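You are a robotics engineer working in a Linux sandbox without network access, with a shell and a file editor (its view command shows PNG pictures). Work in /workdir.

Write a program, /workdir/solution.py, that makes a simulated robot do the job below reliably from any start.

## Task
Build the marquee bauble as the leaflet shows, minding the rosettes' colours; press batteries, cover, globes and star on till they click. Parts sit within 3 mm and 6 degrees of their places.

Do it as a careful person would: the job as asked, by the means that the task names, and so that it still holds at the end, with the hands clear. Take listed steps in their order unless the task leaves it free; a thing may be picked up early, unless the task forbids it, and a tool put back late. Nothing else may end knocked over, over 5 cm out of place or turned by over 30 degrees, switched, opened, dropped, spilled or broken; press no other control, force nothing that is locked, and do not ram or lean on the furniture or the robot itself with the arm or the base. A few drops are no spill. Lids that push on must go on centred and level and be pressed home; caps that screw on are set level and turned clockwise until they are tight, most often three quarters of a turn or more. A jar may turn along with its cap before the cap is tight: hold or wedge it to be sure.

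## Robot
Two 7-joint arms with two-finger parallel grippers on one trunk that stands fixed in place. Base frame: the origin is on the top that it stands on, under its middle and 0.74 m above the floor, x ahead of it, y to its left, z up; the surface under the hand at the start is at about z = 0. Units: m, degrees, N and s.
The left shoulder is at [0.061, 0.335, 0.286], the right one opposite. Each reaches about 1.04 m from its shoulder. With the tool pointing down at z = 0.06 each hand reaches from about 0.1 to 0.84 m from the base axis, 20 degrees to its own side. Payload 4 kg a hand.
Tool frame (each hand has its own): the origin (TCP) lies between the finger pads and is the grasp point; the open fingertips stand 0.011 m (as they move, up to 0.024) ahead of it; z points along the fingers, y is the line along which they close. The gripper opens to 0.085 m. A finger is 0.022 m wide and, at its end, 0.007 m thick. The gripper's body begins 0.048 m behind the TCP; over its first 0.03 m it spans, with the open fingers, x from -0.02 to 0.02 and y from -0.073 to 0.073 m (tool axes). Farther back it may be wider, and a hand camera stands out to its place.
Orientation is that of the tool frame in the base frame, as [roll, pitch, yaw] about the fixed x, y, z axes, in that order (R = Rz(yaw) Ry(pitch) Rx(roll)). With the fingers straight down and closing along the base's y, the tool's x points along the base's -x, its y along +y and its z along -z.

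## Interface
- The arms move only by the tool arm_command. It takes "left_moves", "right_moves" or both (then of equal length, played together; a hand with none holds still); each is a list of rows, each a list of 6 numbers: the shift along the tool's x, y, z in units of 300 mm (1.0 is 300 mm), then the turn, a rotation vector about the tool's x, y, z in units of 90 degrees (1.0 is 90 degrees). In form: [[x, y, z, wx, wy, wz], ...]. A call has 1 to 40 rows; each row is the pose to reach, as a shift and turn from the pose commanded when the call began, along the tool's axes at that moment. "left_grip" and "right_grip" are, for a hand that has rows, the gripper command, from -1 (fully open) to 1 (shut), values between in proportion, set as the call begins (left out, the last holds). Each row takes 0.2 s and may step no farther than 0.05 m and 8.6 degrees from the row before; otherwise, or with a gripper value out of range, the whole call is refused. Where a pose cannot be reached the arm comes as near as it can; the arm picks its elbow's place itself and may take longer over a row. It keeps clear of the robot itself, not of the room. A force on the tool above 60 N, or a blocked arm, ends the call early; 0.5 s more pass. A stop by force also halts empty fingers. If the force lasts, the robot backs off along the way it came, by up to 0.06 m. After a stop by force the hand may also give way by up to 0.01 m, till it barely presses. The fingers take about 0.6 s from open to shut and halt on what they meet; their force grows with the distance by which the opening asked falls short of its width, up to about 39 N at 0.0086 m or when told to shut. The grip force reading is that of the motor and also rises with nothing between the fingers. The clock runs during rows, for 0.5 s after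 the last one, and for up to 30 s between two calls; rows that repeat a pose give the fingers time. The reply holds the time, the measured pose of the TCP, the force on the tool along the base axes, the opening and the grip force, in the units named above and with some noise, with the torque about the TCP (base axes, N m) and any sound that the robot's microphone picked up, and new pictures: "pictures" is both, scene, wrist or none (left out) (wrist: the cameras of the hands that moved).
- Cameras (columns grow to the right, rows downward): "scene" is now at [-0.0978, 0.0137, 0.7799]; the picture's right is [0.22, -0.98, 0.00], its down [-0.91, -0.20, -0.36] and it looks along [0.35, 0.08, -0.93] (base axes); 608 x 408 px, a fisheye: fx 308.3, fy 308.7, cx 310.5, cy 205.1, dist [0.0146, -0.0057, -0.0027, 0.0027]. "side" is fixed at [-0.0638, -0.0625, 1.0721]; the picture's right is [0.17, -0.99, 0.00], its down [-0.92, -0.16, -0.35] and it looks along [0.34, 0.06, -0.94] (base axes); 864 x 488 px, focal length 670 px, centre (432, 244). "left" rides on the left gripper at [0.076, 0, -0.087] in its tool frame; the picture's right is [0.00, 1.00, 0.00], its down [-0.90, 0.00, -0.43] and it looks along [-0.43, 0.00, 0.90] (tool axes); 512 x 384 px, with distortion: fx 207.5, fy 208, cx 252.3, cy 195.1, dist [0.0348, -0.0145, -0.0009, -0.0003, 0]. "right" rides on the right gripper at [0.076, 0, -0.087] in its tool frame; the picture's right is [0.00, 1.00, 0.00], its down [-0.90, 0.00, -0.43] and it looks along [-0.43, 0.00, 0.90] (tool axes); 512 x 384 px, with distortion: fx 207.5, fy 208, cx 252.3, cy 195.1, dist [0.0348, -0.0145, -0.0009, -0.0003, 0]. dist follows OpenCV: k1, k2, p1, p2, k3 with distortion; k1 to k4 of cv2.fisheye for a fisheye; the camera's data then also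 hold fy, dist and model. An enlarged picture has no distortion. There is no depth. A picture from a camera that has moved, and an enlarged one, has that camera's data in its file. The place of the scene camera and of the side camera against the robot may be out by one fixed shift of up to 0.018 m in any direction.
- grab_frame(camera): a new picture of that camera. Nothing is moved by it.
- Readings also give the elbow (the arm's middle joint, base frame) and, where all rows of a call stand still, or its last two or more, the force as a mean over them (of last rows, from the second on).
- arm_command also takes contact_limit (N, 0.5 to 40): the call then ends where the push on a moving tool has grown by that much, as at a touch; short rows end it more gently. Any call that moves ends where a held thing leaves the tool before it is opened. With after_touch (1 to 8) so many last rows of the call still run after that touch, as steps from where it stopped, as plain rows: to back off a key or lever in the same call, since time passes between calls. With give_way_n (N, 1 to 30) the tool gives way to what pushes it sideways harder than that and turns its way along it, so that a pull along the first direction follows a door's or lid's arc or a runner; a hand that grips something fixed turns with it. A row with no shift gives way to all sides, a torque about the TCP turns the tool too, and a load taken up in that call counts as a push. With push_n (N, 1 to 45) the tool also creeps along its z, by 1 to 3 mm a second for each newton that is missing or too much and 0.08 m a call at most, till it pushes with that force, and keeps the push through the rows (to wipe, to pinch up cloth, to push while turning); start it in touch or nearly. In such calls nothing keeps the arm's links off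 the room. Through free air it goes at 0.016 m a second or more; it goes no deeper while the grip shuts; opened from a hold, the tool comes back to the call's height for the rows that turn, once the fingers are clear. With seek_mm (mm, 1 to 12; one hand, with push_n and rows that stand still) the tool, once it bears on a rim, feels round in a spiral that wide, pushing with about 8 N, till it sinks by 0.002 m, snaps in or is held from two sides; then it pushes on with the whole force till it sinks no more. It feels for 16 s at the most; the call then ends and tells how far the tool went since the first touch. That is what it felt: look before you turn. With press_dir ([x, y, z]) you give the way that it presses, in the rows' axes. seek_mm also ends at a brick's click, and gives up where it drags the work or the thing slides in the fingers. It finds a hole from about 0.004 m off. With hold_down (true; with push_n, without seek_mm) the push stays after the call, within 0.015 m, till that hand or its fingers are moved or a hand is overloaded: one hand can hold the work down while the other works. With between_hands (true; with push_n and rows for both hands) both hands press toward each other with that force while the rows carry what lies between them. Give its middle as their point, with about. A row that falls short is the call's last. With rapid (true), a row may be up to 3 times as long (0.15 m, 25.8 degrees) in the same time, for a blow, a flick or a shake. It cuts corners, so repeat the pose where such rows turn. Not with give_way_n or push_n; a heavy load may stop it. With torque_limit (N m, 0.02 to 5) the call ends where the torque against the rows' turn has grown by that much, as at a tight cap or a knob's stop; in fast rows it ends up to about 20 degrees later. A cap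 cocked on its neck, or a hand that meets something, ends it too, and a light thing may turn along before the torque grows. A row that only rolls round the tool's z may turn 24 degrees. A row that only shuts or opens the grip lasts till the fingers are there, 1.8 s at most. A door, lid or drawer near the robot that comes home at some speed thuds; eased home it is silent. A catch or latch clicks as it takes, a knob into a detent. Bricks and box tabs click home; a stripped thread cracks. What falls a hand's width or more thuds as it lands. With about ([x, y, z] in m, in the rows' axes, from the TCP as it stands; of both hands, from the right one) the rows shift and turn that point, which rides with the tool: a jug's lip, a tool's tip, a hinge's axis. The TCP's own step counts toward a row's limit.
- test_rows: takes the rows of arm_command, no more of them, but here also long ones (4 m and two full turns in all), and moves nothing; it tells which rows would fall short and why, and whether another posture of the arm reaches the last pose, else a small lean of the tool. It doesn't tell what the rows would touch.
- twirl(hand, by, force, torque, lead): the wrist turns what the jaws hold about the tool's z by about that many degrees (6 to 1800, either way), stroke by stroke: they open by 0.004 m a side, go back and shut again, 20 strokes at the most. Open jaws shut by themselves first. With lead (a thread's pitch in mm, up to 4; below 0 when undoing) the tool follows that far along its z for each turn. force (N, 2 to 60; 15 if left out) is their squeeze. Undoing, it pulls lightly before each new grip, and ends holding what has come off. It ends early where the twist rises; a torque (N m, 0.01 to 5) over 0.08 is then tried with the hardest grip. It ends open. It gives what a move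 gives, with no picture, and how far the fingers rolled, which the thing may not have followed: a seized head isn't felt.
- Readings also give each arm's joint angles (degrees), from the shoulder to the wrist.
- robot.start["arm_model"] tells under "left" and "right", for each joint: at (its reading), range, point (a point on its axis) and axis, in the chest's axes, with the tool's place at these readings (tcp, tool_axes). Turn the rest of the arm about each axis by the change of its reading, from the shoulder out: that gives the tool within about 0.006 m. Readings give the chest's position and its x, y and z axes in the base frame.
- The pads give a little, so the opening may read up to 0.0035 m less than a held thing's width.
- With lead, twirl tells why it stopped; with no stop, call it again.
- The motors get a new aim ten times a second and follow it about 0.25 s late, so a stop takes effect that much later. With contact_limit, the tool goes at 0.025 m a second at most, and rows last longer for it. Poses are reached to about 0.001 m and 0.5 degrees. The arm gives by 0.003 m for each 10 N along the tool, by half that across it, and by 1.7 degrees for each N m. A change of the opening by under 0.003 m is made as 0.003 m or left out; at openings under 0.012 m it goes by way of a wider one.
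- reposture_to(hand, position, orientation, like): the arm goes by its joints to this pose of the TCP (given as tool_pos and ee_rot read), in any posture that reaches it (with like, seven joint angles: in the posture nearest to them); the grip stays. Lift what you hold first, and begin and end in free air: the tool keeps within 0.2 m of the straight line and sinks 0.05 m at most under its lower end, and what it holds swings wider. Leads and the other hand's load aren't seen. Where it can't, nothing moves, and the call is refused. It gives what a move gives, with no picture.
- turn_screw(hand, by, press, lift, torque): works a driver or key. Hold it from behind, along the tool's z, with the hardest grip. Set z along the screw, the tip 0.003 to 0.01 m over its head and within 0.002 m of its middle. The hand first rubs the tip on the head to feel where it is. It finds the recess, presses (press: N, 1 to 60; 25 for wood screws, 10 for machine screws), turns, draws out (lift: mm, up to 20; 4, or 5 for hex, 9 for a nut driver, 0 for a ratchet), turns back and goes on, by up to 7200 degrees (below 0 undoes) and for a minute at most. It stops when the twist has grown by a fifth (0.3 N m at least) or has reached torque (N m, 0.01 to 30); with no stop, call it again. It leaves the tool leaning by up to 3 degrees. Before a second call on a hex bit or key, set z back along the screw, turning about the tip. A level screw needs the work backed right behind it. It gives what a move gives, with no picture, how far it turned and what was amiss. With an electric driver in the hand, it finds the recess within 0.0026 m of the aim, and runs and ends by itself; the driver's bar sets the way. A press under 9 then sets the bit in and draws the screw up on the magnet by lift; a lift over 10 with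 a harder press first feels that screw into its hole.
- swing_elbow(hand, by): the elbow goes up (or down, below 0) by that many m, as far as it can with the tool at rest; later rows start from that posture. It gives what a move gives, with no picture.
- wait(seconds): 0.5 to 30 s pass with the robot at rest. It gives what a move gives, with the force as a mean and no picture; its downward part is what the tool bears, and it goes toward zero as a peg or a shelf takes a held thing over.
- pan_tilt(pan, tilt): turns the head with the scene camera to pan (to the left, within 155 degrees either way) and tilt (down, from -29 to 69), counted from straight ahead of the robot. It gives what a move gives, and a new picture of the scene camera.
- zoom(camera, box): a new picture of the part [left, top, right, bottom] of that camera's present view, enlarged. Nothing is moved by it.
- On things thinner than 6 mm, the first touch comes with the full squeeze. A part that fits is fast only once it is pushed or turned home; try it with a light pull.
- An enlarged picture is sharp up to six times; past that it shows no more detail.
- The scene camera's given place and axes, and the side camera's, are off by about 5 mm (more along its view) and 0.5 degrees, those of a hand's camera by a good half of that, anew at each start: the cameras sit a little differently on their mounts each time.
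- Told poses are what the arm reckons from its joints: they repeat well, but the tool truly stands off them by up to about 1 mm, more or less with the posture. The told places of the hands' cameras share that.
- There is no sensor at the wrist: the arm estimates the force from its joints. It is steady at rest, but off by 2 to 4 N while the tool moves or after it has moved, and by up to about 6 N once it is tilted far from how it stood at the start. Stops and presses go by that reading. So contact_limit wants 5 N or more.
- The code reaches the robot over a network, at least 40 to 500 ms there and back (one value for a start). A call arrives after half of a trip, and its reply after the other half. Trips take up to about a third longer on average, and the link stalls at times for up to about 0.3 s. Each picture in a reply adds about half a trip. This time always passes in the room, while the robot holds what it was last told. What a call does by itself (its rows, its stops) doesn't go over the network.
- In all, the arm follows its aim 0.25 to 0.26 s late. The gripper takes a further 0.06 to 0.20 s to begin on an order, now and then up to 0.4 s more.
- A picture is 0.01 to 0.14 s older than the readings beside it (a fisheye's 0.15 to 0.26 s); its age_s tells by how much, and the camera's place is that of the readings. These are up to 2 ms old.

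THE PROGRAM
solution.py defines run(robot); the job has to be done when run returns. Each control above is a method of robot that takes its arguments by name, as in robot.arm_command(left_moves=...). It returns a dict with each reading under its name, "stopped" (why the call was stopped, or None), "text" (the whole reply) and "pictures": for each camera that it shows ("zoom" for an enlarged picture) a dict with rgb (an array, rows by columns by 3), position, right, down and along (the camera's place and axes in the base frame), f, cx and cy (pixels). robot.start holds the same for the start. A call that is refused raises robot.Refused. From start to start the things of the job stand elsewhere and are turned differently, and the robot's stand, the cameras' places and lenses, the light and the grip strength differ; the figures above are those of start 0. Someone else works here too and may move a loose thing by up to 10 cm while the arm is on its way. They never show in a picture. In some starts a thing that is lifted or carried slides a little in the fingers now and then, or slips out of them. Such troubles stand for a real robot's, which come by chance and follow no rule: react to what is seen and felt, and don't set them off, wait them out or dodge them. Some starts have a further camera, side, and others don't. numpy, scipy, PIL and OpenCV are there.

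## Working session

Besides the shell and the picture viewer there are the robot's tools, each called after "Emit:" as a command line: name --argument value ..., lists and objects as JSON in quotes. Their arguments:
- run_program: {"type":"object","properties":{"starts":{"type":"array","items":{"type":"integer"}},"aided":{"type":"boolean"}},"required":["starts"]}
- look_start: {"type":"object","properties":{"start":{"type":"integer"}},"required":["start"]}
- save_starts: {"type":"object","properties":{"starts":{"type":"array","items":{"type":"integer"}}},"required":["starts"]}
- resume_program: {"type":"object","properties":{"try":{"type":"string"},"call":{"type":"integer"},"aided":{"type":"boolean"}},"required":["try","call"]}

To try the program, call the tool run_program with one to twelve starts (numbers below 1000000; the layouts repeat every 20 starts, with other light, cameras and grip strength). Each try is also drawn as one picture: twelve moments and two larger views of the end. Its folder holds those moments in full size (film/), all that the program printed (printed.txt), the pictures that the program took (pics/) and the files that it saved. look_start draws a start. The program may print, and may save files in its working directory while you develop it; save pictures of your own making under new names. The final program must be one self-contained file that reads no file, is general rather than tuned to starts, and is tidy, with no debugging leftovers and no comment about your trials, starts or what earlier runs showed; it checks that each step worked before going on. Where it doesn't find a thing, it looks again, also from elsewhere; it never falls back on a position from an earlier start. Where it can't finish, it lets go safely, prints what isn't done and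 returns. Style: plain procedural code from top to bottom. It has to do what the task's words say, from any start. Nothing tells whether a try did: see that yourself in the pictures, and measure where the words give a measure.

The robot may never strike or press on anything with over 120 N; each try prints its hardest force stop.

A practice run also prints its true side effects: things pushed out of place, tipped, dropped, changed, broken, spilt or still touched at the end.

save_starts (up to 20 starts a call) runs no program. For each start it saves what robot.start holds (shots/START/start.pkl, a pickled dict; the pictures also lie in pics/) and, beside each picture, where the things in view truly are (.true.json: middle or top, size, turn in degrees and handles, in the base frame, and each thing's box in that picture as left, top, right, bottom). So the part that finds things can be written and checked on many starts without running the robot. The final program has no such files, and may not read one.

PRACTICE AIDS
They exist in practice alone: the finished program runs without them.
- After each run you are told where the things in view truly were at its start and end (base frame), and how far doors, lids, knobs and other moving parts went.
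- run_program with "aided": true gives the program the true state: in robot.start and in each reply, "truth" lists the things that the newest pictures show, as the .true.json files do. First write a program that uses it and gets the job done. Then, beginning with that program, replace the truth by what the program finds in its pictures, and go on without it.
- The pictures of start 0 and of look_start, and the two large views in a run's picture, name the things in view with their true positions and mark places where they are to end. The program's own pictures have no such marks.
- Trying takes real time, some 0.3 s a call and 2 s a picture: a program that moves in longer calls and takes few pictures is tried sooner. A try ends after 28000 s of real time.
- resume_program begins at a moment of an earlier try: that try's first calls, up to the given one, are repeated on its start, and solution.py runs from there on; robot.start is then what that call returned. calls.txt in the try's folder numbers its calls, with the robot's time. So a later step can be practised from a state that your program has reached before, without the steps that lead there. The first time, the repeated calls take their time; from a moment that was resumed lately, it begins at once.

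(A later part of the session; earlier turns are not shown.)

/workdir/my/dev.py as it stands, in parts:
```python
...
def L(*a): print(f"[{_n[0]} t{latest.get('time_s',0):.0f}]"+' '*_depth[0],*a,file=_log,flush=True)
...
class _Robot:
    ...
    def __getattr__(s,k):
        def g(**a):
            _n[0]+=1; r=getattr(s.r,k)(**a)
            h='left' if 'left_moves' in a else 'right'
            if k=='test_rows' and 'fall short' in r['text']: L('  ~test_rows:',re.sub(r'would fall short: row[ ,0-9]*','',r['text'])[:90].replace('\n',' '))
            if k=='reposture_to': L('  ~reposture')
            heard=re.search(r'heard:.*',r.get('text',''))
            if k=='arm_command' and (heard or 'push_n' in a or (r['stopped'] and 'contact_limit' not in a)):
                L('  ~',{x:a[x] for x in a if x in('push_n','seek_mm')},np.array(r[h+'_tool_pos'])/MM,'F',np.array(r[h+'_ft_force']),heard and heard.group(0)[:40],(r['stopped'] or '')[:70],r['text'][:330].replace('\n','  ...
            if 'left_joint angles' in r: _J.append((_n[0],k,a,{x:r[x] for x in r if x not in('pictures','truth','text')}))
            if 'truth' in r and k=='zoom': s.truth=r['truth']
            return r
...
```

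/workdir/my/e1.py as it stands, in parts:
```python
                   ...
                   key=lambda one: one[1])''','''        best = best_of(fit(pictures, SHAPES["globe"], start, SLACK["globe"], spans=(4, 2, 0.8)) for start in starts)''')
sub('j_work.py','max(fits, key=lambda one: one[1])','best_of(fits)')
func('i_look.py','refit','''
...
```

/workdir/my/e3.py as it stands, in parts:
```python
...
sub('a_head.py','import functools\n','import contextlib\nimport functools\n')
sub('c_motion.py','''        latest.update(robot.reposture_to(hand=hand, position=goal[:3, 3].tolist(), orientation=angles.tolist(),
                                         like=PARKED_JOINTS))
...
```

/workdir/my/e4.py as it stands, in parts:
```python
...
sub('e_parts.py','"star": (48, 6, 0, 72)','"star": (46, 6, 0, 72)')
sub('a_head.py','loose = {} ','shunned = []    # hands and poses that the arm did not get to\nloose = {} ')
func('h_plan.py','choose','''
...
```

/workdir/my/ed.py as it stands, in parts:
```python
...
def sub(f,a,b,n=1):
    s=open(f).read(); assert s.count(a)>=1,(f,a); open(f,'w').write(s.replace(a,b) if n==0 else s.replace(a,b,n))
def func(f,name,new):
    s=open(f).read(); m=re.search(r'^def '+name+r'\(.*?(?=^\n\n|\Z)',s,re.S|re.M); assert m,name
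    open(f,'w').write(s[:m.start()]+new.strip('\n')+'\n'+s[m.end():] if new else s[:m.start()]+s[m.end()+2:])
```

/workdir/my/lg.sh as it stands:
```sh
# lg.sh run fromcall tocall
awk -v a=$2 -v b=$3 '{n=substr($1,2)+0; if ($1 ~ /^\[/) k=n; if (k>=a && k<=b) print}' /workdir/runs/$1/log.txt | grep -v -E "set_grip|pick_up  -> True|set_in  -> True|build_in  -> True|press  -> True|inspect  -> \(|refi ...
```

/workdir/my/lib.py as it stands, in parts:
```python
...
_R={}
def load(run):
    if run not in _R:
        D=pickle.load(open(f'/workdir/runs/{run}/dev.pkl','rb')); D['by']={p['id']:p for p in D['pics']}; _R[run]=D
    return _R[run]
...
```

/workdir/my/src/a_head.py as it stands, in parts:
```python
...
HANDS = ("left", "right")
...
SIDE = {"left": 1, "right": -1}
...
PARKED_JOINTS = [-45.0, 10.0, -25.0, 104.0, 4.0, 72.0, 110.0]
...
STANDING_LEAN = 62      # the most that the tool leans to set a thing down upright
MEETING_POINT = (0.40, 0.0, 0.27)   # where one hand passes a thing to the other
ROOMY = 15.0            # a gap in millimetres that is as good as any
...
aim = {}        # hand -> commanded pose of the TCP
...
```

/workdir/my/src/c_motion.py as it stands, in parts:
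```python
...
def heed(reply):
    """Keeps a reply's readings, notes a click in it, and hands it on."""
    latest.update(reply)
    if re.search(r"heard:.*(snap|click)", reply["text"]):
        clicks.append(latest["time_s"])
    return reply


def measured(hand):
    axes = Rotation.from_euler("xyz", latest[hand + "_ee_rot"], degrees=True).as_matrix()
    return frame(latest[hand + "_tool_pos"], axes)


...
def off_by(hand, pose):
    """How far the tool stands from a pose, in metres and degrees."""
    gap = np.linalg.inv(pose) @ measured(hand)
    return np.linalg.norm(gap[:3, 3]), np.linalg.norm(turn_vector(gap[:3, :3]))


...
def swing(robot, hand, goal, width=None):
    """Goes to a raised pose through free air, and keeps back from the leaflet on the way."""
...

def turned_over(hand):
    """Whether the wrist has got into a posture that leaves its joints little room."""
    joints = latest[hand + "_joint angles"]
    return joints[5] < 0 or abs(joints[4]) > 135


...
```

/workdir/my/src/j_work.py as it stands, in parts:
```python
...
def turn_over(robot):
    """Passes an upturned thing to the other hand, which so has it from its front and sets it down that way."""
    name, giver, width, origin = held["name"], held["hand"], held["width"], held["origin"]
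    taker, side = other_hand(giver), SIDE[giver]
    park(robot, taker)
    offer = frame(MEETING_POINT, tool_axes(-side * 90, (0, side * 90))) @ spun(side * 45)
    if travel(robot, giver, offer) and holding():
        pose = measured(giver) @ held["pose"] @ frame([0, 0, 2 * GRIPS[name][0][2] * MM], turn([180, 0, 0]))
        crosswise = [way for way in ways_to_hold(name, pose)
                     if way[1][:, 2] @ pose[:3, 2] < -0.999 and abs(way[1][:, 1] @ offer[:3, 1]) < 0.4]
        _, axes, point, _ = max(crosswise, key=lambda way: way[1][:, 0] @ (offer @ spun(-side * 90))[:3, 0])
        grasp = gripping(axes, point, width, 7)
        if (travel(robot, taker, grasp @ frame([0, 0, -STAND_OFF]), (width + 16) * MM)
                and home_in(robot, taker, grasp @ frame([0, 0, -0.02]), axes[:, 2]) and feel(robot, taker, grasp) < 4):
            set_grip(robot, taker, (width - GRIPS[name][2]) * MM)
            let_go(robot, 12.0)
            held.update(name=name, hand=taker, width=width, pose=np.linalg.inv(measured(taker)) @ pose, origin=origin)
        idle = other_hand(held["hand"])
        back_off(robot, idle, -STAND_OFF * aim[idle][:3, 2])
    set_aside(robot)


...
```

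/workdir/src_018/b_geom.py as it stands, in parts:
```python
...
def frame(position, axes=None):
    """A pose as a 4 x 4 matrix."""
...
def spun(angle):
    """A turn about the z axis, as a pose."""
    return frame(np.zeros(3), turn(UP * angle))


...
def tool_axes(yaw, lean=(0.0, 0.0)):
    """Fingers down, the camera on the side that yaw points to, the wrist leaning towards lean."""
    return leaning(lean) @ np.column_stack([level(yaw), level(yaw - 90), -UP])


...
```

```bash
cd /workdir/my; for s in 60 61 62 63; do grep -E "turn_over|shows_back|FAILED|~|lose|study" ../runs/020_start$s/log.txt | grep -v push_n | cut -c1-130 | tr -s ' ' | awk '{printf "%s | ", $0} END {print ""}' | cut -c1-1300; done; grep -n -A22 -m1 "turn_over" ../runs/020_start60/log.txt | cut -c1-170 | tr -s ' '
```

```text
[42 t81] shows_back -> False pic36  | [73 t126] shows_back -> False pic67  | [75 t129] turn_over  | [99 t169] shows_back -> True pic93  | [101 t172] turn_over  | [112 t194] ~ {} [352.4 -93. 192.2] F [ 2. -0.6 0.2] heard: thud stopped in row 6 (right hand): the held thing left the to | [113 t198] lose  | [126 t215] shows_back -> True pic120  | [137 t229] shows_back -> True pic131  | [139 t232] turn_over  | [163 t274] shows_back -> False pic157  | [193 t316] shows_back -> False pic187  | [195 t319] turn_over  | [219 t359] shows_back -> True pic213  | [221 t363] turn_over  | [245 t404] shows_back -> False pic239  | [278 t449] shows_back -> False pic272  | [280 t452] turn_over  | [287 t465] TRAVEL FAILED right [400. 0. 270.]y180.0l[ 0. 90.] at [ 374.9 -187.2 282.8]y117.3l[ -0.4 -55.4] F[ 2.2 -2.1 -1. ]  | [302 t486] shows_back -> False pic296  | 
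[42 t64] shows_back -> False pic36  | [73 t98] shows_back -> False pic67  | [75 t100] turn_over  | [99 t131] shows_back -> True pic93  | [101 t134] turn_over  | [125 t168] shows_back -> False pic119  | [153 t192] shows_back -> False pic147  | [155 t194] turn_over  | [179 t228] shows_back -> True pic173  | [181 t231] turn_over  | [205 t263] shows_back -> False pic199  | [237 t294] shows_back -> False pic231  | [239 t296] turn_over  | [246 t306] TRAVEL FAILED left [400. 0. 270.]y-180.0l[ 0. -90.] at [374.5 187.3 283.5]y-117.6l[ 0.2 55.6] F[ 1. 1. -1.2] o4 | [261 t322] shows_back -> False pic255  | 
[44 t74] shows_back -> False pic38  | [75 t113] shows_back -> False pic69  | [77 t116] turn_over  | [87 t133] ~test_rows: left hand (row 8: joint 1 at its end (1 is at the shoulder); short by 0.006 m and 3.0 degr | [88 t133] ~test_rows: left hand (row 8: joint 1 at its end (1 is at the shoulder); short by 0.005 m and 3.0 degr | [89 t133] ~test_rows: left hand (row 7: joint 1 at its end (1 is at the shoulder); short by 0.003 m and 1.0 degr | [90 t133] ~test_rows: left hand (row 9: joint 1 at its end (1 is at the shoulder); short by 0.007 m and 4.0 degr | [91 t133] ~test_rows: left hand (row 8: joint 1 at its end (1 is at the shoulder); short by 0.025 m and 13.0 deg | [92 t133] ~test_rows: left hand (row 7: joint 1 at its end (1 is at the shoulder); short by 0.028 m and 12.0 deg | [93 t133] ~test_rows: left hand (row 10: joint 1 at its end (1 is at the shoulder); short by 0.008 m and 5.0 deg | [94 t133] ~test_rows: left hand (row 7: joint 1 at its end (1 is at the shoulder); short by 0.025 m and 12.0 deg | [95 t133] ~test_rows: left hand (row 11: joint 1 at its end (1 is at the shoulder); short by 0.009 m and 6.0 deg | [110 t153] shows_back -> True pic104  | [112 t155] turn_over  |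 [136 t192] shows_back -> False pic130  | [164 t221] shows_back -> False pic158  | [166 t223] turn_ove
[44 t86] shows_back -> False pic38  | [75 t129] shows_back -> False pic69  | [77 t132] turn_over  | [87 t150] ~test_rows: left hand (row 10: joint 1 at its end (1 is at the shoulder); short by 0.049 m and 0.0 deg | [102 t172] shows_back -> True pic96  | [104 t175] turn_over  | [128 t213] shows_back -> False pic122  | [156 t247] shows_back -> False pic150  | [158 t250] turn_over  | [169 t271] ~test_rows: left hand (row 10: joint 1 at its end (1 is at the shoulder); short by 0.056 m and 0.0 deg | [184 t292] shows_back -> True pic178  | [186 t295] turn_over  | [210 t334] shows_back -> False pic204  | [243 t379] shows_back -> False pic237  | [245 t382] turn_over  | [269 t423] shows_back -> True pic263  | [271 t426] turn_over  | [295 t467] shows_back -> False pic289  | [308 t482] ~ {} [349.6 -15.5 57.1] F [0.3 1.8 0.3] heard: snap stopped in row 5 (left hand): the force on the tool changed by | 
46:[75 t129] turn_over 
47-[80 t140] feel -> -0.472 l err[-0.7 -0.5] at [398.9 34.5 270. ]y0.1l[ -0.3 -89.7] F[ 3.2 -2.3 3.3] o55.7 q7 128 
48-[81 t141] set_grip -> None ask 37.0 o40.0 f17.6 
49-[82 t143] set_grip -> None ask 52.0 o52.1 f0.0 
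50-[83 t144] set_aside 
51-[85 t148] put_down [272.3 94.3 28.4]y-86.1l[ 0.3 -0.2]
52-[88 t154] feel -> 0.578 l err[-0.1 -0.7] at [272.2 93.6 28.5]y-86.2l[-0. -0.] F[ 0.9 -0.3 0.6] o40.0 q7 80 
53-[89 t156] set_grip -> None ask 56.0 o56.0 f0.2 
54-[90 t158] pick_up gold rosette [272.3 93.1 13.4]y-30.1l[-0.3 0.2] True True
55-[91 t158] plan_grasp -> (left,[272.2 93.1 32.4]y-75.0l[-0.3 0.2],0.054,40) 
56-[93 t159] refit -> ([272. 93.9 11.4]y-28.9l[-0.4 1.2],1) (pic93) 
57-[94 t159] plan_grasp -> (left,[271.9 94.3 30.4]y-75.0l[-0.4 1.2],0.054,40) 
58-[98 t167] feel -> 0.107 l err[-0.5 0.2] at [271.4 94.5 30.5]y-75.0l[-0.4 1.1] F[ 2.2 -0.1 1.4] o56.0 q7 76 
59-[99 t169] set_grip -> None ask 37.0 o39.2 f16.9 
60-[99 t169] shows_back -> True pic93 
61-[101 t172] pick_up -> True 
62-[101 t172] turn_over 
63-[106 t185] feel -> -0.237 r err[-0.2 0.2] at [399.2 -33.6 270. ]y0.1l[-0.3 89.9] F[ 1.1 -0.9 -0.8] o56.0 q7 109 
64-[107 t187] set_grip -> None ask 37.0 o38.9 f17.2 
65-[108 t189] set_grip -> None ask 52.0 o52.1 f0.1 
66-[109 t190] set_aside 
67-[111 t194] put_down [ 312. -142.7 28.3]y90.6l[ 0.2 -0.1]
68-[112 t194] ~ {} [352.4 -93. 192.2] F [ 2. -0.6 0.2] heard: thud stopped in row 6 (right hand): the held thing left the tool; the comma 
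```

View /workdir/runs/020_start62/film.png

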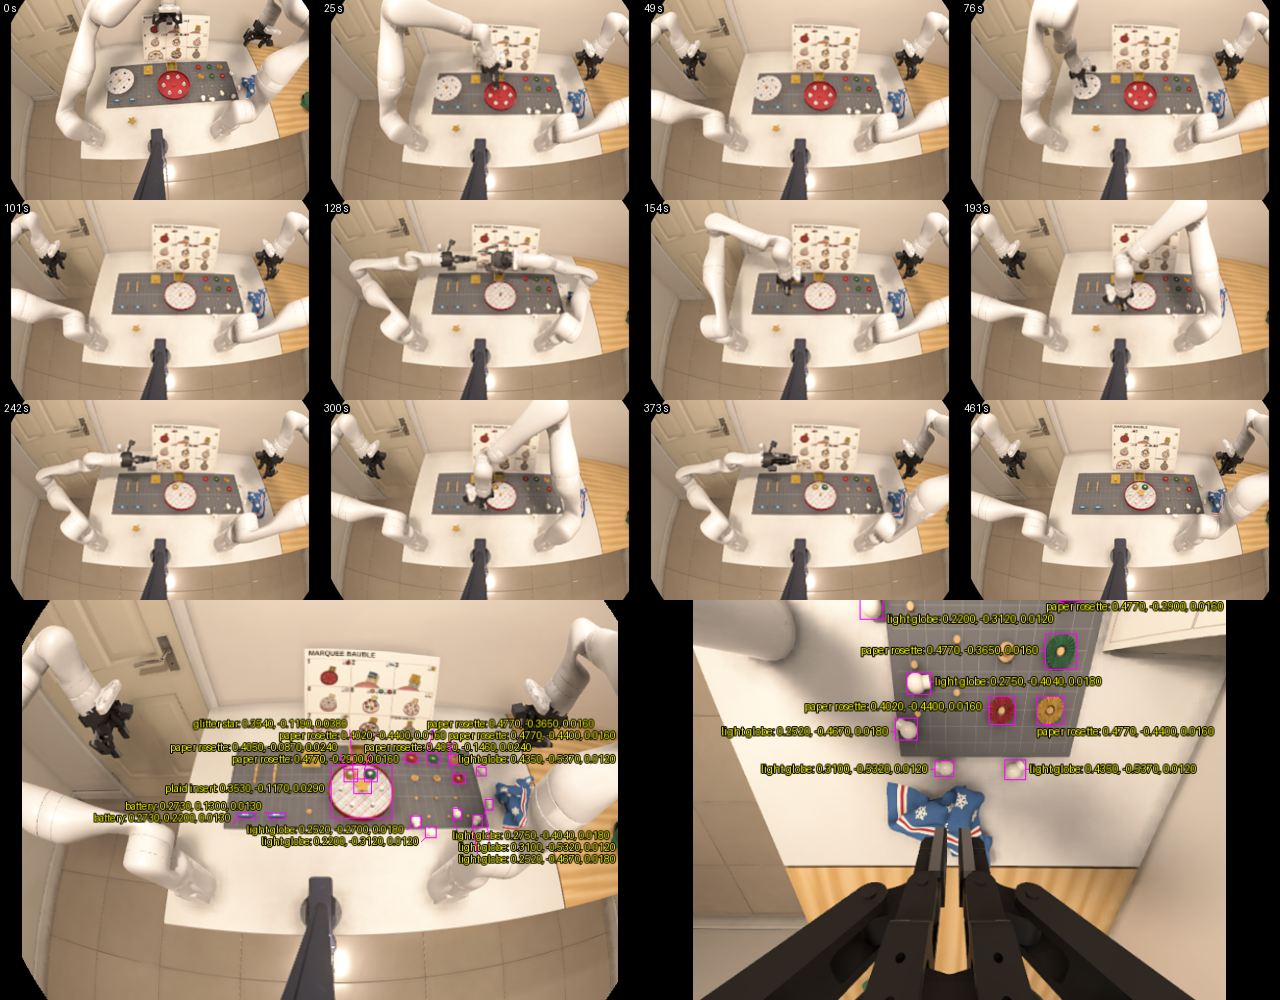

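```bash
cd /workdir/my; sh lg.sh ../runs/020_start60 262 305 200; echo; sh lg.sh ../runs/020_start61 230 262 200; python3 - <<'E'
from lib import *
D=load('020_start60')
for n,k,a,r in D['calls']:
    if 278<=n<=290: print(n,k,list(a)[:1],len(list(a.values())[0]),np.round(r['right_joint angles']).astype(int),np.round(r['left_joint angles']).astype(int),r['stopped'])
E
```

```text
[264] leaflet_pose -> [351.8 -6.9 -0.]y0.2l[0. -0.] 
[264] build_in star [0. 0. 46.]y0.0l[0. 0.]
[264] pick_up star [135.6 206.8 14.]y14.0l[-0. -0.] False False
[265] plan_grasp -> (right,[137.3 204. 27.5]y-148.0l[-0. -0.],0.0574,43.4) 
[269] refit -> ([134.3 208.4 14.3]y14.7l[0.3 0.4],0.988) (pic269) 
[270] plan_grasp -> (right,[136.1 205.8 27.9]y-147.3l[0.3 0.4],0.0574,43.4) 
[272] refit -> ([134.3 208.5 14.2]y14.8l[1. 0.8],0.941) (pic269,pic272) 
[273] plan_grasp -> (right,[136.3 206. 27.7]y-147.2l[1. 0.8],0.0574,43.4) 
[277] feel -> 0.0496 r err[0.3 -1.1] at [136.6 204.9 27.8]y-147.4l[1. 1.1] F[2.5 -0.1 0.4] o57.7 q7 162 
[278] shows_back -> False pic272 
[280] turn_over 
[287] TRAVEL FAILED right [400. 0. 270.]y180.0l[0. 90.] at [374.9 -187.2 282.8]y117.3l[-0.4 -55.4] F[2.2 -2.1 -1.] o43.1 q7 175
[287] set_aside 
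[288] put_down [474.2 -120.4 33.6]y167.8l[0.2 0.2]
[291] feel -> 0.859 r err[-0.1 0.6] at [474.1 -119.8 33.9]y167.7l[0.3 0.5] F[3.5 -0.3 0.5] o43.1 q7 170 
[293] pick_up star [475.1 -116.8 20.3]y-30.1l[0.1 0.3] True True
[294] plan_grasp -> (right,[474.5 -119.9 33.8]y167.9l[0.1 0.3],0.0574,43.4) 
[296] refit -> ([480.8 -118.6 20.1]y-30.7l[0.4 -0.2],1) (pic296) 
[297] plan_grasp -> (right,[480.2 -121.8 33.6]y167.3l[0.4 -0.2],0.0574,43.4) 
[301] feel -> -0.353 r err[0.3 1.] at [480.5 -120.8 33.3]y167.2l[0.4 -0.2] F[2. -1. 0.7] o59.1 q7 171 
[302] shows_back -> False pic296 
[304] set_in [0. 0. 46.]y0.0l[0. 0.]

[231] refit -> ([123. 94.7 14.8]y40.3l[0.4 -0.3],0.981) (pic228,pic231) 
[232] plan_grasp -> (left,[122.3 91.5 28.3]y166.3l[0.4 -0.3],0.0574,43.4) 
[236] feel -> -0.791 l err[-0.6 -0.4] at [121.7 91.1 27.5]y166.1l[0.7 -0.5] F[0. 0.1 -0.8] o58.0 q7 176 
[237] shows_back -> False pic231 
[239] turn_over 
[246] TRAVEL FAILED left [400. 0. 270.]y-180.0l[0. -90.] at [374.5 187.3 283.5]y-117.6l[0.2 55.6] F[1. 1. -1.2] o43.2 q7 175
[246] set_aside 
[247] put_down [353.8 173.9 32.7]y-159.2l[0.3 0.1]
[250] feel -> 2.68 l err[0.4 -0.] at [354.2 173.9 34.9]y-158.8l[0.6 0.] F[-0.8 -0.2 0.1] o43.2 q7 168 
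[252] pick_up star [353.4 177.1 22.2]y75.4l[0.3 -0.] True True
[253] plan_grasp -> (left,[354.7 174.1 35.7]y-158.6l[0.3 -0.],0.0574,43.4) 
[255] refit -> ([353.4 176.6 20.9]y75.1l[0.6 -0.1],1) (pic255) 
[256] plan_grasp -> (left,[354.7 173.6 34.4]y-158.9l[0.6 -0.1],0.0574,43.4) 
[260] feel -> -0.0921 l err[0.4 -0.3] at [355.1 173.3 34.3]y-158.8l[0.4 -0.2] F[0.3 -0.4 0.] o56.4 q7 168 
[261] shows_back -> False pic255 
278 arm_command ['right_moves'] 1 [ -81  -55 -142   84  -38   56  162] [-89   8 -63 104   8  72 114] None
279 arm_command ['right_moves'] 4 [ -80  -53 -141   83  -37   58  161] [-89   8 -63 104   8  72 114] None
280 arm_command ['right_moves'] 3 [ -79  -47 -138   79  -33   67  158] [-89   8 -63 104   8  72 114] None
281 arm_command ['right_moves'] 13 [-120  -20 -175  119  -54   24  176] [-89   8 -63 104   8  72 114] None
282 arm_command ['right_moves'] 9 [-120  -20 -174  119  -53   24  175] [-89   8 -63 104   8  72 114] None
283 arm_command ['right_moves'] 14 [-157   -8 -113  104   -8   73  136] [-89   8 -63 104   8  72 114] None
284 arm_command ['right_moves'] 2 [-157   -8 -113  104   -8   74  136] [-89   8 -63 104   8  72 114] None
286 arm_command ['right_moves'] 12 [-175  -20 -143  120  -54   89  176] [-89   8 -63 104   8  72 114] None
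287 arm_command ['right_moves'] 5 [-174  -20 -143  120  -55   89  175] [-89   8 -63 104   8  72 114] None
289 arm_command ['right_moves'] 9 [-134  -36 -146   97  -24   54  165] [-89   8 -63 104   8  72 114] None
290 arm_command ['right_moves'] 4 [-137  -44 -150  101  -30   44  170] [-89   8 -63 104   8  72 114] None
```

```bash
cd /workdir/runs; grep -n -i "reposture" 020_start60/calls.txt 020_start61/calls.txt | cut -c1-300; grep -c -i reposture 018_*/calls.txt 019_*/calls.txt | tr '\n' ' '; echo; grep -i reposture 01[89]_*/calls.txt | cut -c1-220 | head -8; grep -c "~reposture" 01[89]_*/log.txt 020*/log.txt| tr '\n' ' '; sed -n 1,6p 020_start60/calls.txt | cut -c1-200
```

```text
018_start40/calls.txt:0 018_start41/calls.txt:0 018_start42/calls.txt:1 018_start43/calls.txt:0 018_start46/calls.txt:1 018_start48/calls.txt:1 018_start49/calls.txt:0 018_start51/calls.txt:0 018_start53/calls.txt:0 018_start54/calls.txt:0 018_start56/calls.txt:1 018_start57/calls.txt:1 019_start60/calls.txt:0 019_start62/calls.txt:0 019_start64/calls.txt:1 019_start65/calls.txt:0 019_start67/calls.txt:0 019_start70/calls.txt:0 019_start72/calls.txt:0 019_start75/calls.txt:0 019_start78/calls.txt:0 019_start79/calls.txt:0 
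018_start42/calls.txt:698 926.1 s reposture_to
018_start46/calls.txt:528 670.1 s reposture_to
018_start48/calls.txt:244 375.2 s reposture_to
018_start56/calls.txt:745 1199.3 s reposture_to
018_start57/calls.txt:697 847.2 s reposture_to
019_start64/calls.txt:365 422.0 s reposture_to
018_start40/log.txt:0 018_start41/log.txt:0 018_start42/log.txt:1 018_start43/log.txt:0 018_start46/log.txt:1 018_start48/log.txt:1 018_start49/log.txt:0 018_start51/log.txt:0 018_start53/log.txt:0 018_start54/log.txt:0 018_start56/log.txt:1 018_start57/log.txt:1 019_start60/log.txt:0 019_start62/log.txt:0 019_start64/log.txt:1 019_start65/log.txt:0 019_start67/log.txt:0 019_start70/log.txt:0 019_start72/log.txt:0 019_start75/log.txt:0 019_start78/log.txt:0 019_start79/log.txt:0 020_start60/log.txt:0 020_start61/log.txt:0 020_start62/log.txt:1 020_start63/log.txt:0 1 1.4 s pan_tilt
2 4.3 s arm_command
3 6.8 s arm_command
4 7.2 s zoom
5 7.9 s zoom
6 8.6 s zoom
```

```bash
cd /workdir; sed -n 278,288p runs/020_start60/calls.txt; python3 - <<'E'
s=open('/workdir/my/dev.py').read()
s=s.replace("            _n[0]+=1; r=getattr(s.r,k)(**a)\n","            _n[0]+=1\n            try: r=getattr(s.r,k)(**a)\n            except s.Refused as e: L('REFUSED',k,str(e)[:200]); raise\n")
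open('/workdir/my/dev.py','w').write(s)
E
cat > solution.py <<'E'
import numpy as np
def run(robot):
    s=robot.start; print(s['right_tool_pos'],s['right_ee_rot'],s['right_joint angles'])
    for like in ([-45.0, 10.0, -25.0, 104.0, 4.0, 72.0, 110.0],[-89,8,-63,104,8,72,114],[-120,5,-80,104,0,72,120],[-89,8,-63,104,8,72,114],[-45.0, 10.0, -25.0, 104.0, 4.0, 72.0, 110.0]):
        try:
            r=robot.reposture_to(hand='right',position=list(s['right_tool_pos']),orientation=list(s['right_ee_rot']),like=like); print(like,r['right_joint angles'],r['time_s'],r['right_opening'])
        except robot.Refused as e: print(like,e)
E
```

```text
278 449.0 s arm_command
279 450.7 s arm_command
280 452.2 s arm_command
281 454.8 s arm_command
282 455.9 s arm_command
283 459.6 s arm_command
284 460.9 s arm_command
285 463.8 s arm_command
286 465.0 s arm_command
287 465.5 s test_rows
288 468.4 s arm_command
```

Emit:
resume_program --try "020_start60" --call 284

```text
start 60: the program ran to its end; ended at 463 s after 5 calls; force stops 0; side effects: mar star is still touched; picture: runs/021_start60/film.png
truly, at the start (base frame, m): plaid insert middle [0.44, 0.363, 0.019], turned -140.0 degrees; paper rosette middle [0.477, -0.19, 0.016], turned -90.0 degrees; paper rosette middle [0.402, -0.265, 0.016], turned -90.0 degrees; paper rosette middle [0.477, -0.34, 0.016], turned -90.0 degrees; paper rosette middle [0.402, -0.34, 0.016], turned -90.0 degrees; paper rosette middle [0.477, -0.265, 0.016], turned -90.0 degrees; paper rosette middle [0.402, -0.19, 0.016], turned -90.0 degrees; light globe middle [0.368, -0.142, 0.019], turned 1.0 degrees; light globe middle [0.435, -0.438, 0.013], turned -112.0 degrees; light globe middle [0.252, -0.144, 0.019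], turned -176.0 degrees; light globe middle [0.311, -0.408, 0.019], turned 171.0 degrees; light globe middle [0.302, -0.343, 0.019], turned -144.0 degrees; light globe middle [0.316, -0.195, 0.019], turned -78.0 degrees; glitter star middle [0.136, 0.206, 0.007], turned -148.0 degrees; battery middle [0.273, 0.32, 0.013], turned -90.0 degrees; battery middle [0.273, 0.23, 0.013], turned -90.0 degrees
truly, at the end (base frame, m): plaid insert middle [0.355, -0.014, 0.029], turned 89.0 degrees; paper rosette middle [0.477, -0.19, 0.016], turned -90.0 degrees; paper rosette middle [0.402, -0.265, 0.016], turned -90.0 degrees; paper rosette middle [0.477, -0.34, 0.016], turned -90.0 degrees; paper rosette middle [0.402, -0.34, 0.016], turned -90.0 degrees; paper rosette middle [0.408, -0.044, 0.024], turned 94.0 degrees; paper rosette middle [0.406, 0.016, 0.024], turned -69.0 degrees; light globe middle [0.371, -0.147, 0.018], turned -60.0 degrees; light globe middle [0.435, -0.438, 0.013], turned -112.0 degrees; light globe middle [0.252, -0.139, 0.018], turned 123.0 degrees; light globe middle [0.308, -0.424, 0.013], turned -111.0 degrees; light globe middle [0.305, -0.347, 0.018], turned -82.0 degrees; light globe middle [0.312, -0.199, 0.018], turned -134.0 degrees; glitter star middle [0.33, -0.504, 0.28], turned 90.0 degrees; battery middle [0.273, 0.32, 0.013], turned -90.0 degrees; battery middle [0.273, 0.23, 0.013], turned -90.0 degrees
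[0.3303, -0.5002, 0.3005] [-179.8, -0.2, 90.0] [-156.6, -8.5, -112.9, 103.5, -8.2, 73.6, 135.8]
[-45.0, 10.0, -25.0, 104.0, 4.0, 72.0, 110.0] it found no way there; nothing moved
[-89, 8, -63, 104, 8, 72, 114] it found no way there; nothing moved
[-120, 5, -80, 104, 0, 72, 120] it found no way there; nothing moved
[-89, 8, -63, 104, 8, 72, 114] it found no way there; nothing moved
[-45.0, 10.0, -25.0, 104.0, 4.0, 72.0, 110.0] it found no way there; nothing moved
```

```bash
cd /workdir; cat > solution.py <<'E'
import numpy as np
def run(robot):
    s=robot.start; P=list(s['right_tool_pos']); O=list(s['right_ee_rot']); K=[-45.0, 10.0, -25.0, 104.0, 4.0, 72.0, 110.0]
    def t(tag,p,o,like):
        try:
            r=robot.reposture_to(hand='right',position=p,orientation=o,**({'like':like} if like else {})); print(tag,r['right_joint angles'],r['time_s'],r['right_opening']); return True
        except robot.Refused as e: print(tag,e)
    t('same',P,O,list(s['right_joint angles'])); t('nolike',P,O,None)
    for by in (0.05,-0.05):
        r=robot.swing_elbow(hand='right',by=by); print('elbow',by,r['right_joint angles'])
    t('after elbow',P,O,K)
    t('nearer',[.4,-.35,.3],O,K)
    robot.arm_command(right_moves=[[0]*6],right_grip=-1)
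    t('empty',P,O,K)
E
```

```text
(no output)
```

Emit:
resume_program --try "020_start60" --call 284

```text
start 60: the program ran to its end; ended at 480 s after 8 calls; force stops 0; side effects: none; picture: runs/022_start60/film.png
truly, at the start (base frame, m): plaid insert middle [0.44, 0.363, 0.019], turned -140.0 degrees; paper rosette middle [0.477, -0.19, 0.016], turned -90.0 degrees; paper rosette middle [0.402, -0.265, 0.016], turned -90.0 degrees; paper rosette middle [0.477, -0.34, 0.016], turned -90.0 degrees; paper rosette middle [0.402, -0.34, 0.016], turned -90.0 degrees; paper rosette middle [0.477, -0.265, 0.016], turned -90.0 degrees; paper rosette middle [0.402, -0.19, 0.016], turned -90.0 degrees; light globe middle [0.368, -0.142, 0.019], turned 1.0 degrees; light globe middle [0.435, -0.438, 0.013], turned -112.0 degrees; light globe middle [0.252, -0.144, 0.019], turned -176.0 degrees; light globe middle [0.311, -0.408, 0.019], turned 171.0 degrees; light globe middle [0.302, -0.343, 0.019], turned -144.0 degrees; light globe middle [0.316, -0.195, 0.019], turned -78.0 degrees; glitter star middle [0.136, 0.206, 0.007], turned -148.0 degrees; battery middle [0.273, 0.32, 0.013], turned -90.0 degrees; battery middle [0.273, 0.23, 0.013], turned -90.0 degrees
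truly, at the end (base frame, m): plaid insert middle [0.355, -0.014, 0.029], turned 89.0 degrees; paper rosette middle [0.477, -0.19, 0.016], turned -90.0 degrees; paper rosette middle [0.402, -0.265, 0.016], turned -90.0 degrees; paper rosette middle [0.477, -0.34, 0.016], turned -90.0 degrees; paper rosette middle [0.293, -0.483, 0.02], turned -154.0 degrees; paper rosette middle [0.408, -0.044, 0.024], turned 94.0 degrees; paper rosette middle [0.406, 0.016, 0.024], turned -69.0 degrees; light globe middle [0.371, -0.147, 0.018], turned -60.0 degrees; light globe middle [0.437, -0.45, 0.012], turned -70.0 degrees; light globe middle [0.252, -0.139, 0.018], turned 123.0 degrees; light globe middle [0.308, -0.424, 0.013], turned -111.0 degrees; light globe middle [0.305, -0.347, 0.018], turned -82.0 degrees; light globe middle [0.312, -0.199, 0.018], turned -134.0 degrees; glitter star middle [0.43, -0.408, 0.013], turned -35.0 degrees; battery middle [0.273, 0.32, 0.013], turned -90.0 degrees; battery middle [0.273, 0.23, 0.013], turned -90.0 degrees
same [-154.2, -9.4, -109.5, 103.5, -9.2, 73.8, 137.0] 462.2 0.0431
nolike [-151.0, -11.1, -104.4, 103.4, -11.2, 74.3, 139.4] 463.4 0.0431
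elbow 0.05 [-159.8, -7.6, -117.0, 103.6, -7.1, 73.4, 134.6]
elbow -0.05 [-146.5, -27.8, -81.0, 103.4, -27.6, 82.5, 160.6]
after elbow [-60.0, 4.2, -29.4, 104.2, 2.0, 72.3, 120.0] 473.2 0.0431
nearer [-26.6, 7.0, -25.7, 101.3, 2.9, 72.5, 90.2] 475.8 0.0431
empty [-51.9, 3.6, -20.4, 104.5, 1.1, 72.3, 121.1] 479.9 0.0848
```

```bash
cd /workdir/my; python3 - <<'E'
from lib import *
for r in ('020_start60','020_start63'):
  D=load(r)
  for n,k,a,x in D['calls']:
    if 'contact_limit' in a and abs(x['left_tool_pos'][2]-.27)<.01 and abs(x['right_tool_pos'][2]-.27)<.01:
        print(n,list(a)[0],*[(np.round(x[h+'_joint angles']).astype(int),Rotation.from_euler('xyz',x[h+'_ee_rot'],degrees=True).as_matrix()[:,0].round(1),np.round(x[h+'_elbow'],2)) for h in HANDS])
E
```

```text
80 left_moves (array([  7,  46,  14, 128, -89, 100, 128]), array([0.7, 0. , 0.7]), array([0.36, 0.3 , 0.58])) (array([-42,  90, -84, 126, -33,   8, 172]), array([-0.7,  0. ,  0.7]), array([ 0.36, -0.62,  0.29]))
106 right_moves (array([-42,  90, -84, 126, -36,   8, 175]), array([-0.7, -0. ,  0.7]), array([0.36, 0.62, 0.29])) (array([-45,  76, -70, 126, -62,  27, 109]), array([0.7, 0. , 0.7]), array([ 0.34, -0.63,  0.39]))
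144 left_moves (array([-45,  76, -70, 126, -62,  28, 110]), array([0.7, 0. , 0.7]), array([0.34, 0.63, 0.4 ])) (array([-42,  95, -89, 125,  22,   7, 118]), array([-0.7,  0. ,  0.7]), array([ 0.36, -0.62,  0.25]))
200 left_moves (array([-13,  46, -15, 127, -85,  79, 127]), array([ 0.7, -0. ,  0.7]), array([0.35, 0.4 , 0.58])) (array([-42,  98, -91, 126,  43,   8,  98]), array([-0.7,  0. ,  0.7]), array([ 0.36, -0.62,  0.23]))
226 right_moves (array([-42,  90, -83, 126, -37,   8, 175]), array([-0.7, -0. ,  0.7]), array([0.36, 0.62, 0.29])) (array([-48,  92, -86, 126,  -4,  12,  53]), array([0.7, 0. , 0.7]), array([ 0.33, -0.65,  0.28]))
82 left_moves (array([130, -86, 100, 128, -36,  16,  85]), array([ 0.7, -0. ,  0.7]), array([0.34, 0.65, 0.32])) (array([ -41,  108, -101,  126,   75,   20,   67]), array([-0.7,  0. ,  0.7]), array([ 0.36, -0.6 ,  0.16]))
109 right_moves (array([ 136, -110,   77,  129,   78,   24,   64]), array([-0.7, -0. ,  0.7]), array([0.36, 0.6 , 0.15])) (array([-48,  96, -89, 125,  18,  13,  32]), array([0.7, 0. , 0.7]), array([ 0.33, -0.65,  0.25]))
163 left_moves (array([129, -96,  91, 128,  19,  14,  30]), array([ 0.7, -0. ,  0.7]), array([0.33, 0.65, 0.25])) (array([-42,  97, -90, 126,  39,   8, 101]), array([-0.7,  0. ,  0.7]), array([ 0.36, -0.62,  0.24]))
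191 right_moves (array([ 137, -111,   76,  129,   78,   25,   64]), array([-0.7, -0. ,  0.7]), array([0.35, 0.59, 0.14])) (array([-48,  92, -85, 125,  -9,  13,  59]), array([0.7, 0. , 0.7]), array([ 0.33, -0.65,  0.28]))
250 right_moves (array([-43,  92, -86, 126, -11,   7, 151]), array([-0.7,  0. ,  0.7]), array([0.36, 0.62, 0.27])) (array([-24,  52, -32, 127, -84,  66, 145]), array([ 0.5, -0. ,  0.9]), array([ 0.36, -0.47,  0.55]))
276 left_moves (array([-46,  77, -70, 126, -62,  27,  93]), array([ 0.9, -0. ,  0.5]), array([0.34, 0.63, 0.39])) (array([-42,  90, -84, 126, -36,   8, 175]), array([-0.7,  0. ,  0.7]), array([ 0.37, -0.62,  0.29]))
```

```bash
cd /workdir/my; python3 - <<'E'
from ed import *
sub('a_head.py','(0.40, 0.0, 0.27)','(0.40, 0.0, 0.40)')
sub('j_work.py',' @ spun(side * 45)','')
sub('j_work.py','''key=lambda way: way[1][:, 0] @ (offer @ spun(-side * 90))[:3, 0])''','''key=lambda way: way[1][0, 0])''')
func('c_motion.py','park','''
def reposture(robot, hand, goal):
    """Takes the arm back to its usual posture; where it finds no way there, again with the elbow lower."""
    angles = Rotation.from_matrix(goal[:3, :3]).as_euler("xyz", degrees=True)
    for drop in (0.0, 0.05, 0.05):
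        with contextlib.suppress(robot.Refused):
            if drop:
                heed(robot.swing_elbow(hand=hand, by=-drop))
            heed(robot.reposture_to(hand=hand, position=goal[:3, 3].tolist(), orientation=angles.tolist(),
                                    like=PARKED_JOINTS))
            break
    aim[hand] = measured(hand)


def park(robot, hand, afresh=False):
    """Takes the hand out of the way, and if need be the arm back to its usual posture."""
    goal = frame([0.33, SIDE[hand] * 0.50, 0.30], tool_axes(-SIDE[hand] * 90))
    there = off_by(hand, goal)[0] < 0.02 or swing(robot, hand, goal)
    if afresh or not there or turned_over(hand):
        reposture(robot, hand, goal)
''')
for f in ('c_motion.py','j_work.py'): sub(f,'turned_over','contorted',0)
E
cat > dr3.py <<'E'
from lib import *
from lib import _R
import re
for run in sorted(glob.glob(f'/workdir/runs/{sys.argv[1]}_start*')):
    r=run.split('/')[-1]; T=open(run+'/log.txt').read(); D=load(r)
    el=min(x[h+'_elbow'][2] for n,k,a,x in D['calls'] for h in HANDS)
    print(r[-3:],f'elbow{el:.2f}',{k:len(re.findall(k+r' *(\n|\w| \[)',T)) for k in('turn_over','study','sweep','TRAVEL FAILED','REFUSED','~reposture','lose') if k in T}); _R.clear()
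E
sh mk.sh my/x_drop.py; for r in 018; do python3 dr3.py $r; done
```

```text
1696 solution.py
t40 elbow0.14 {'lose': 1}
t41 elbow0.30 {}
t42 elbow0.33 {'~reposture': 1}
t43 elbow0.26 {}
t46 elbow0.30 {'~reposture': 1}
t48 elbow0.28 {'~reposture': 1, 'lose': 1}
t49 elbow0.38 {}
t51 elbow0.47 {'sweep': 0, 'lose': 1}
t53 elbow0.34 {'lose': 1}
t54 elbow0.36 {}
t56 elbow0.14 {'~reposture': 1, 'lose': 1}
t57 elbow0.28 {'~reposture': 1}
```

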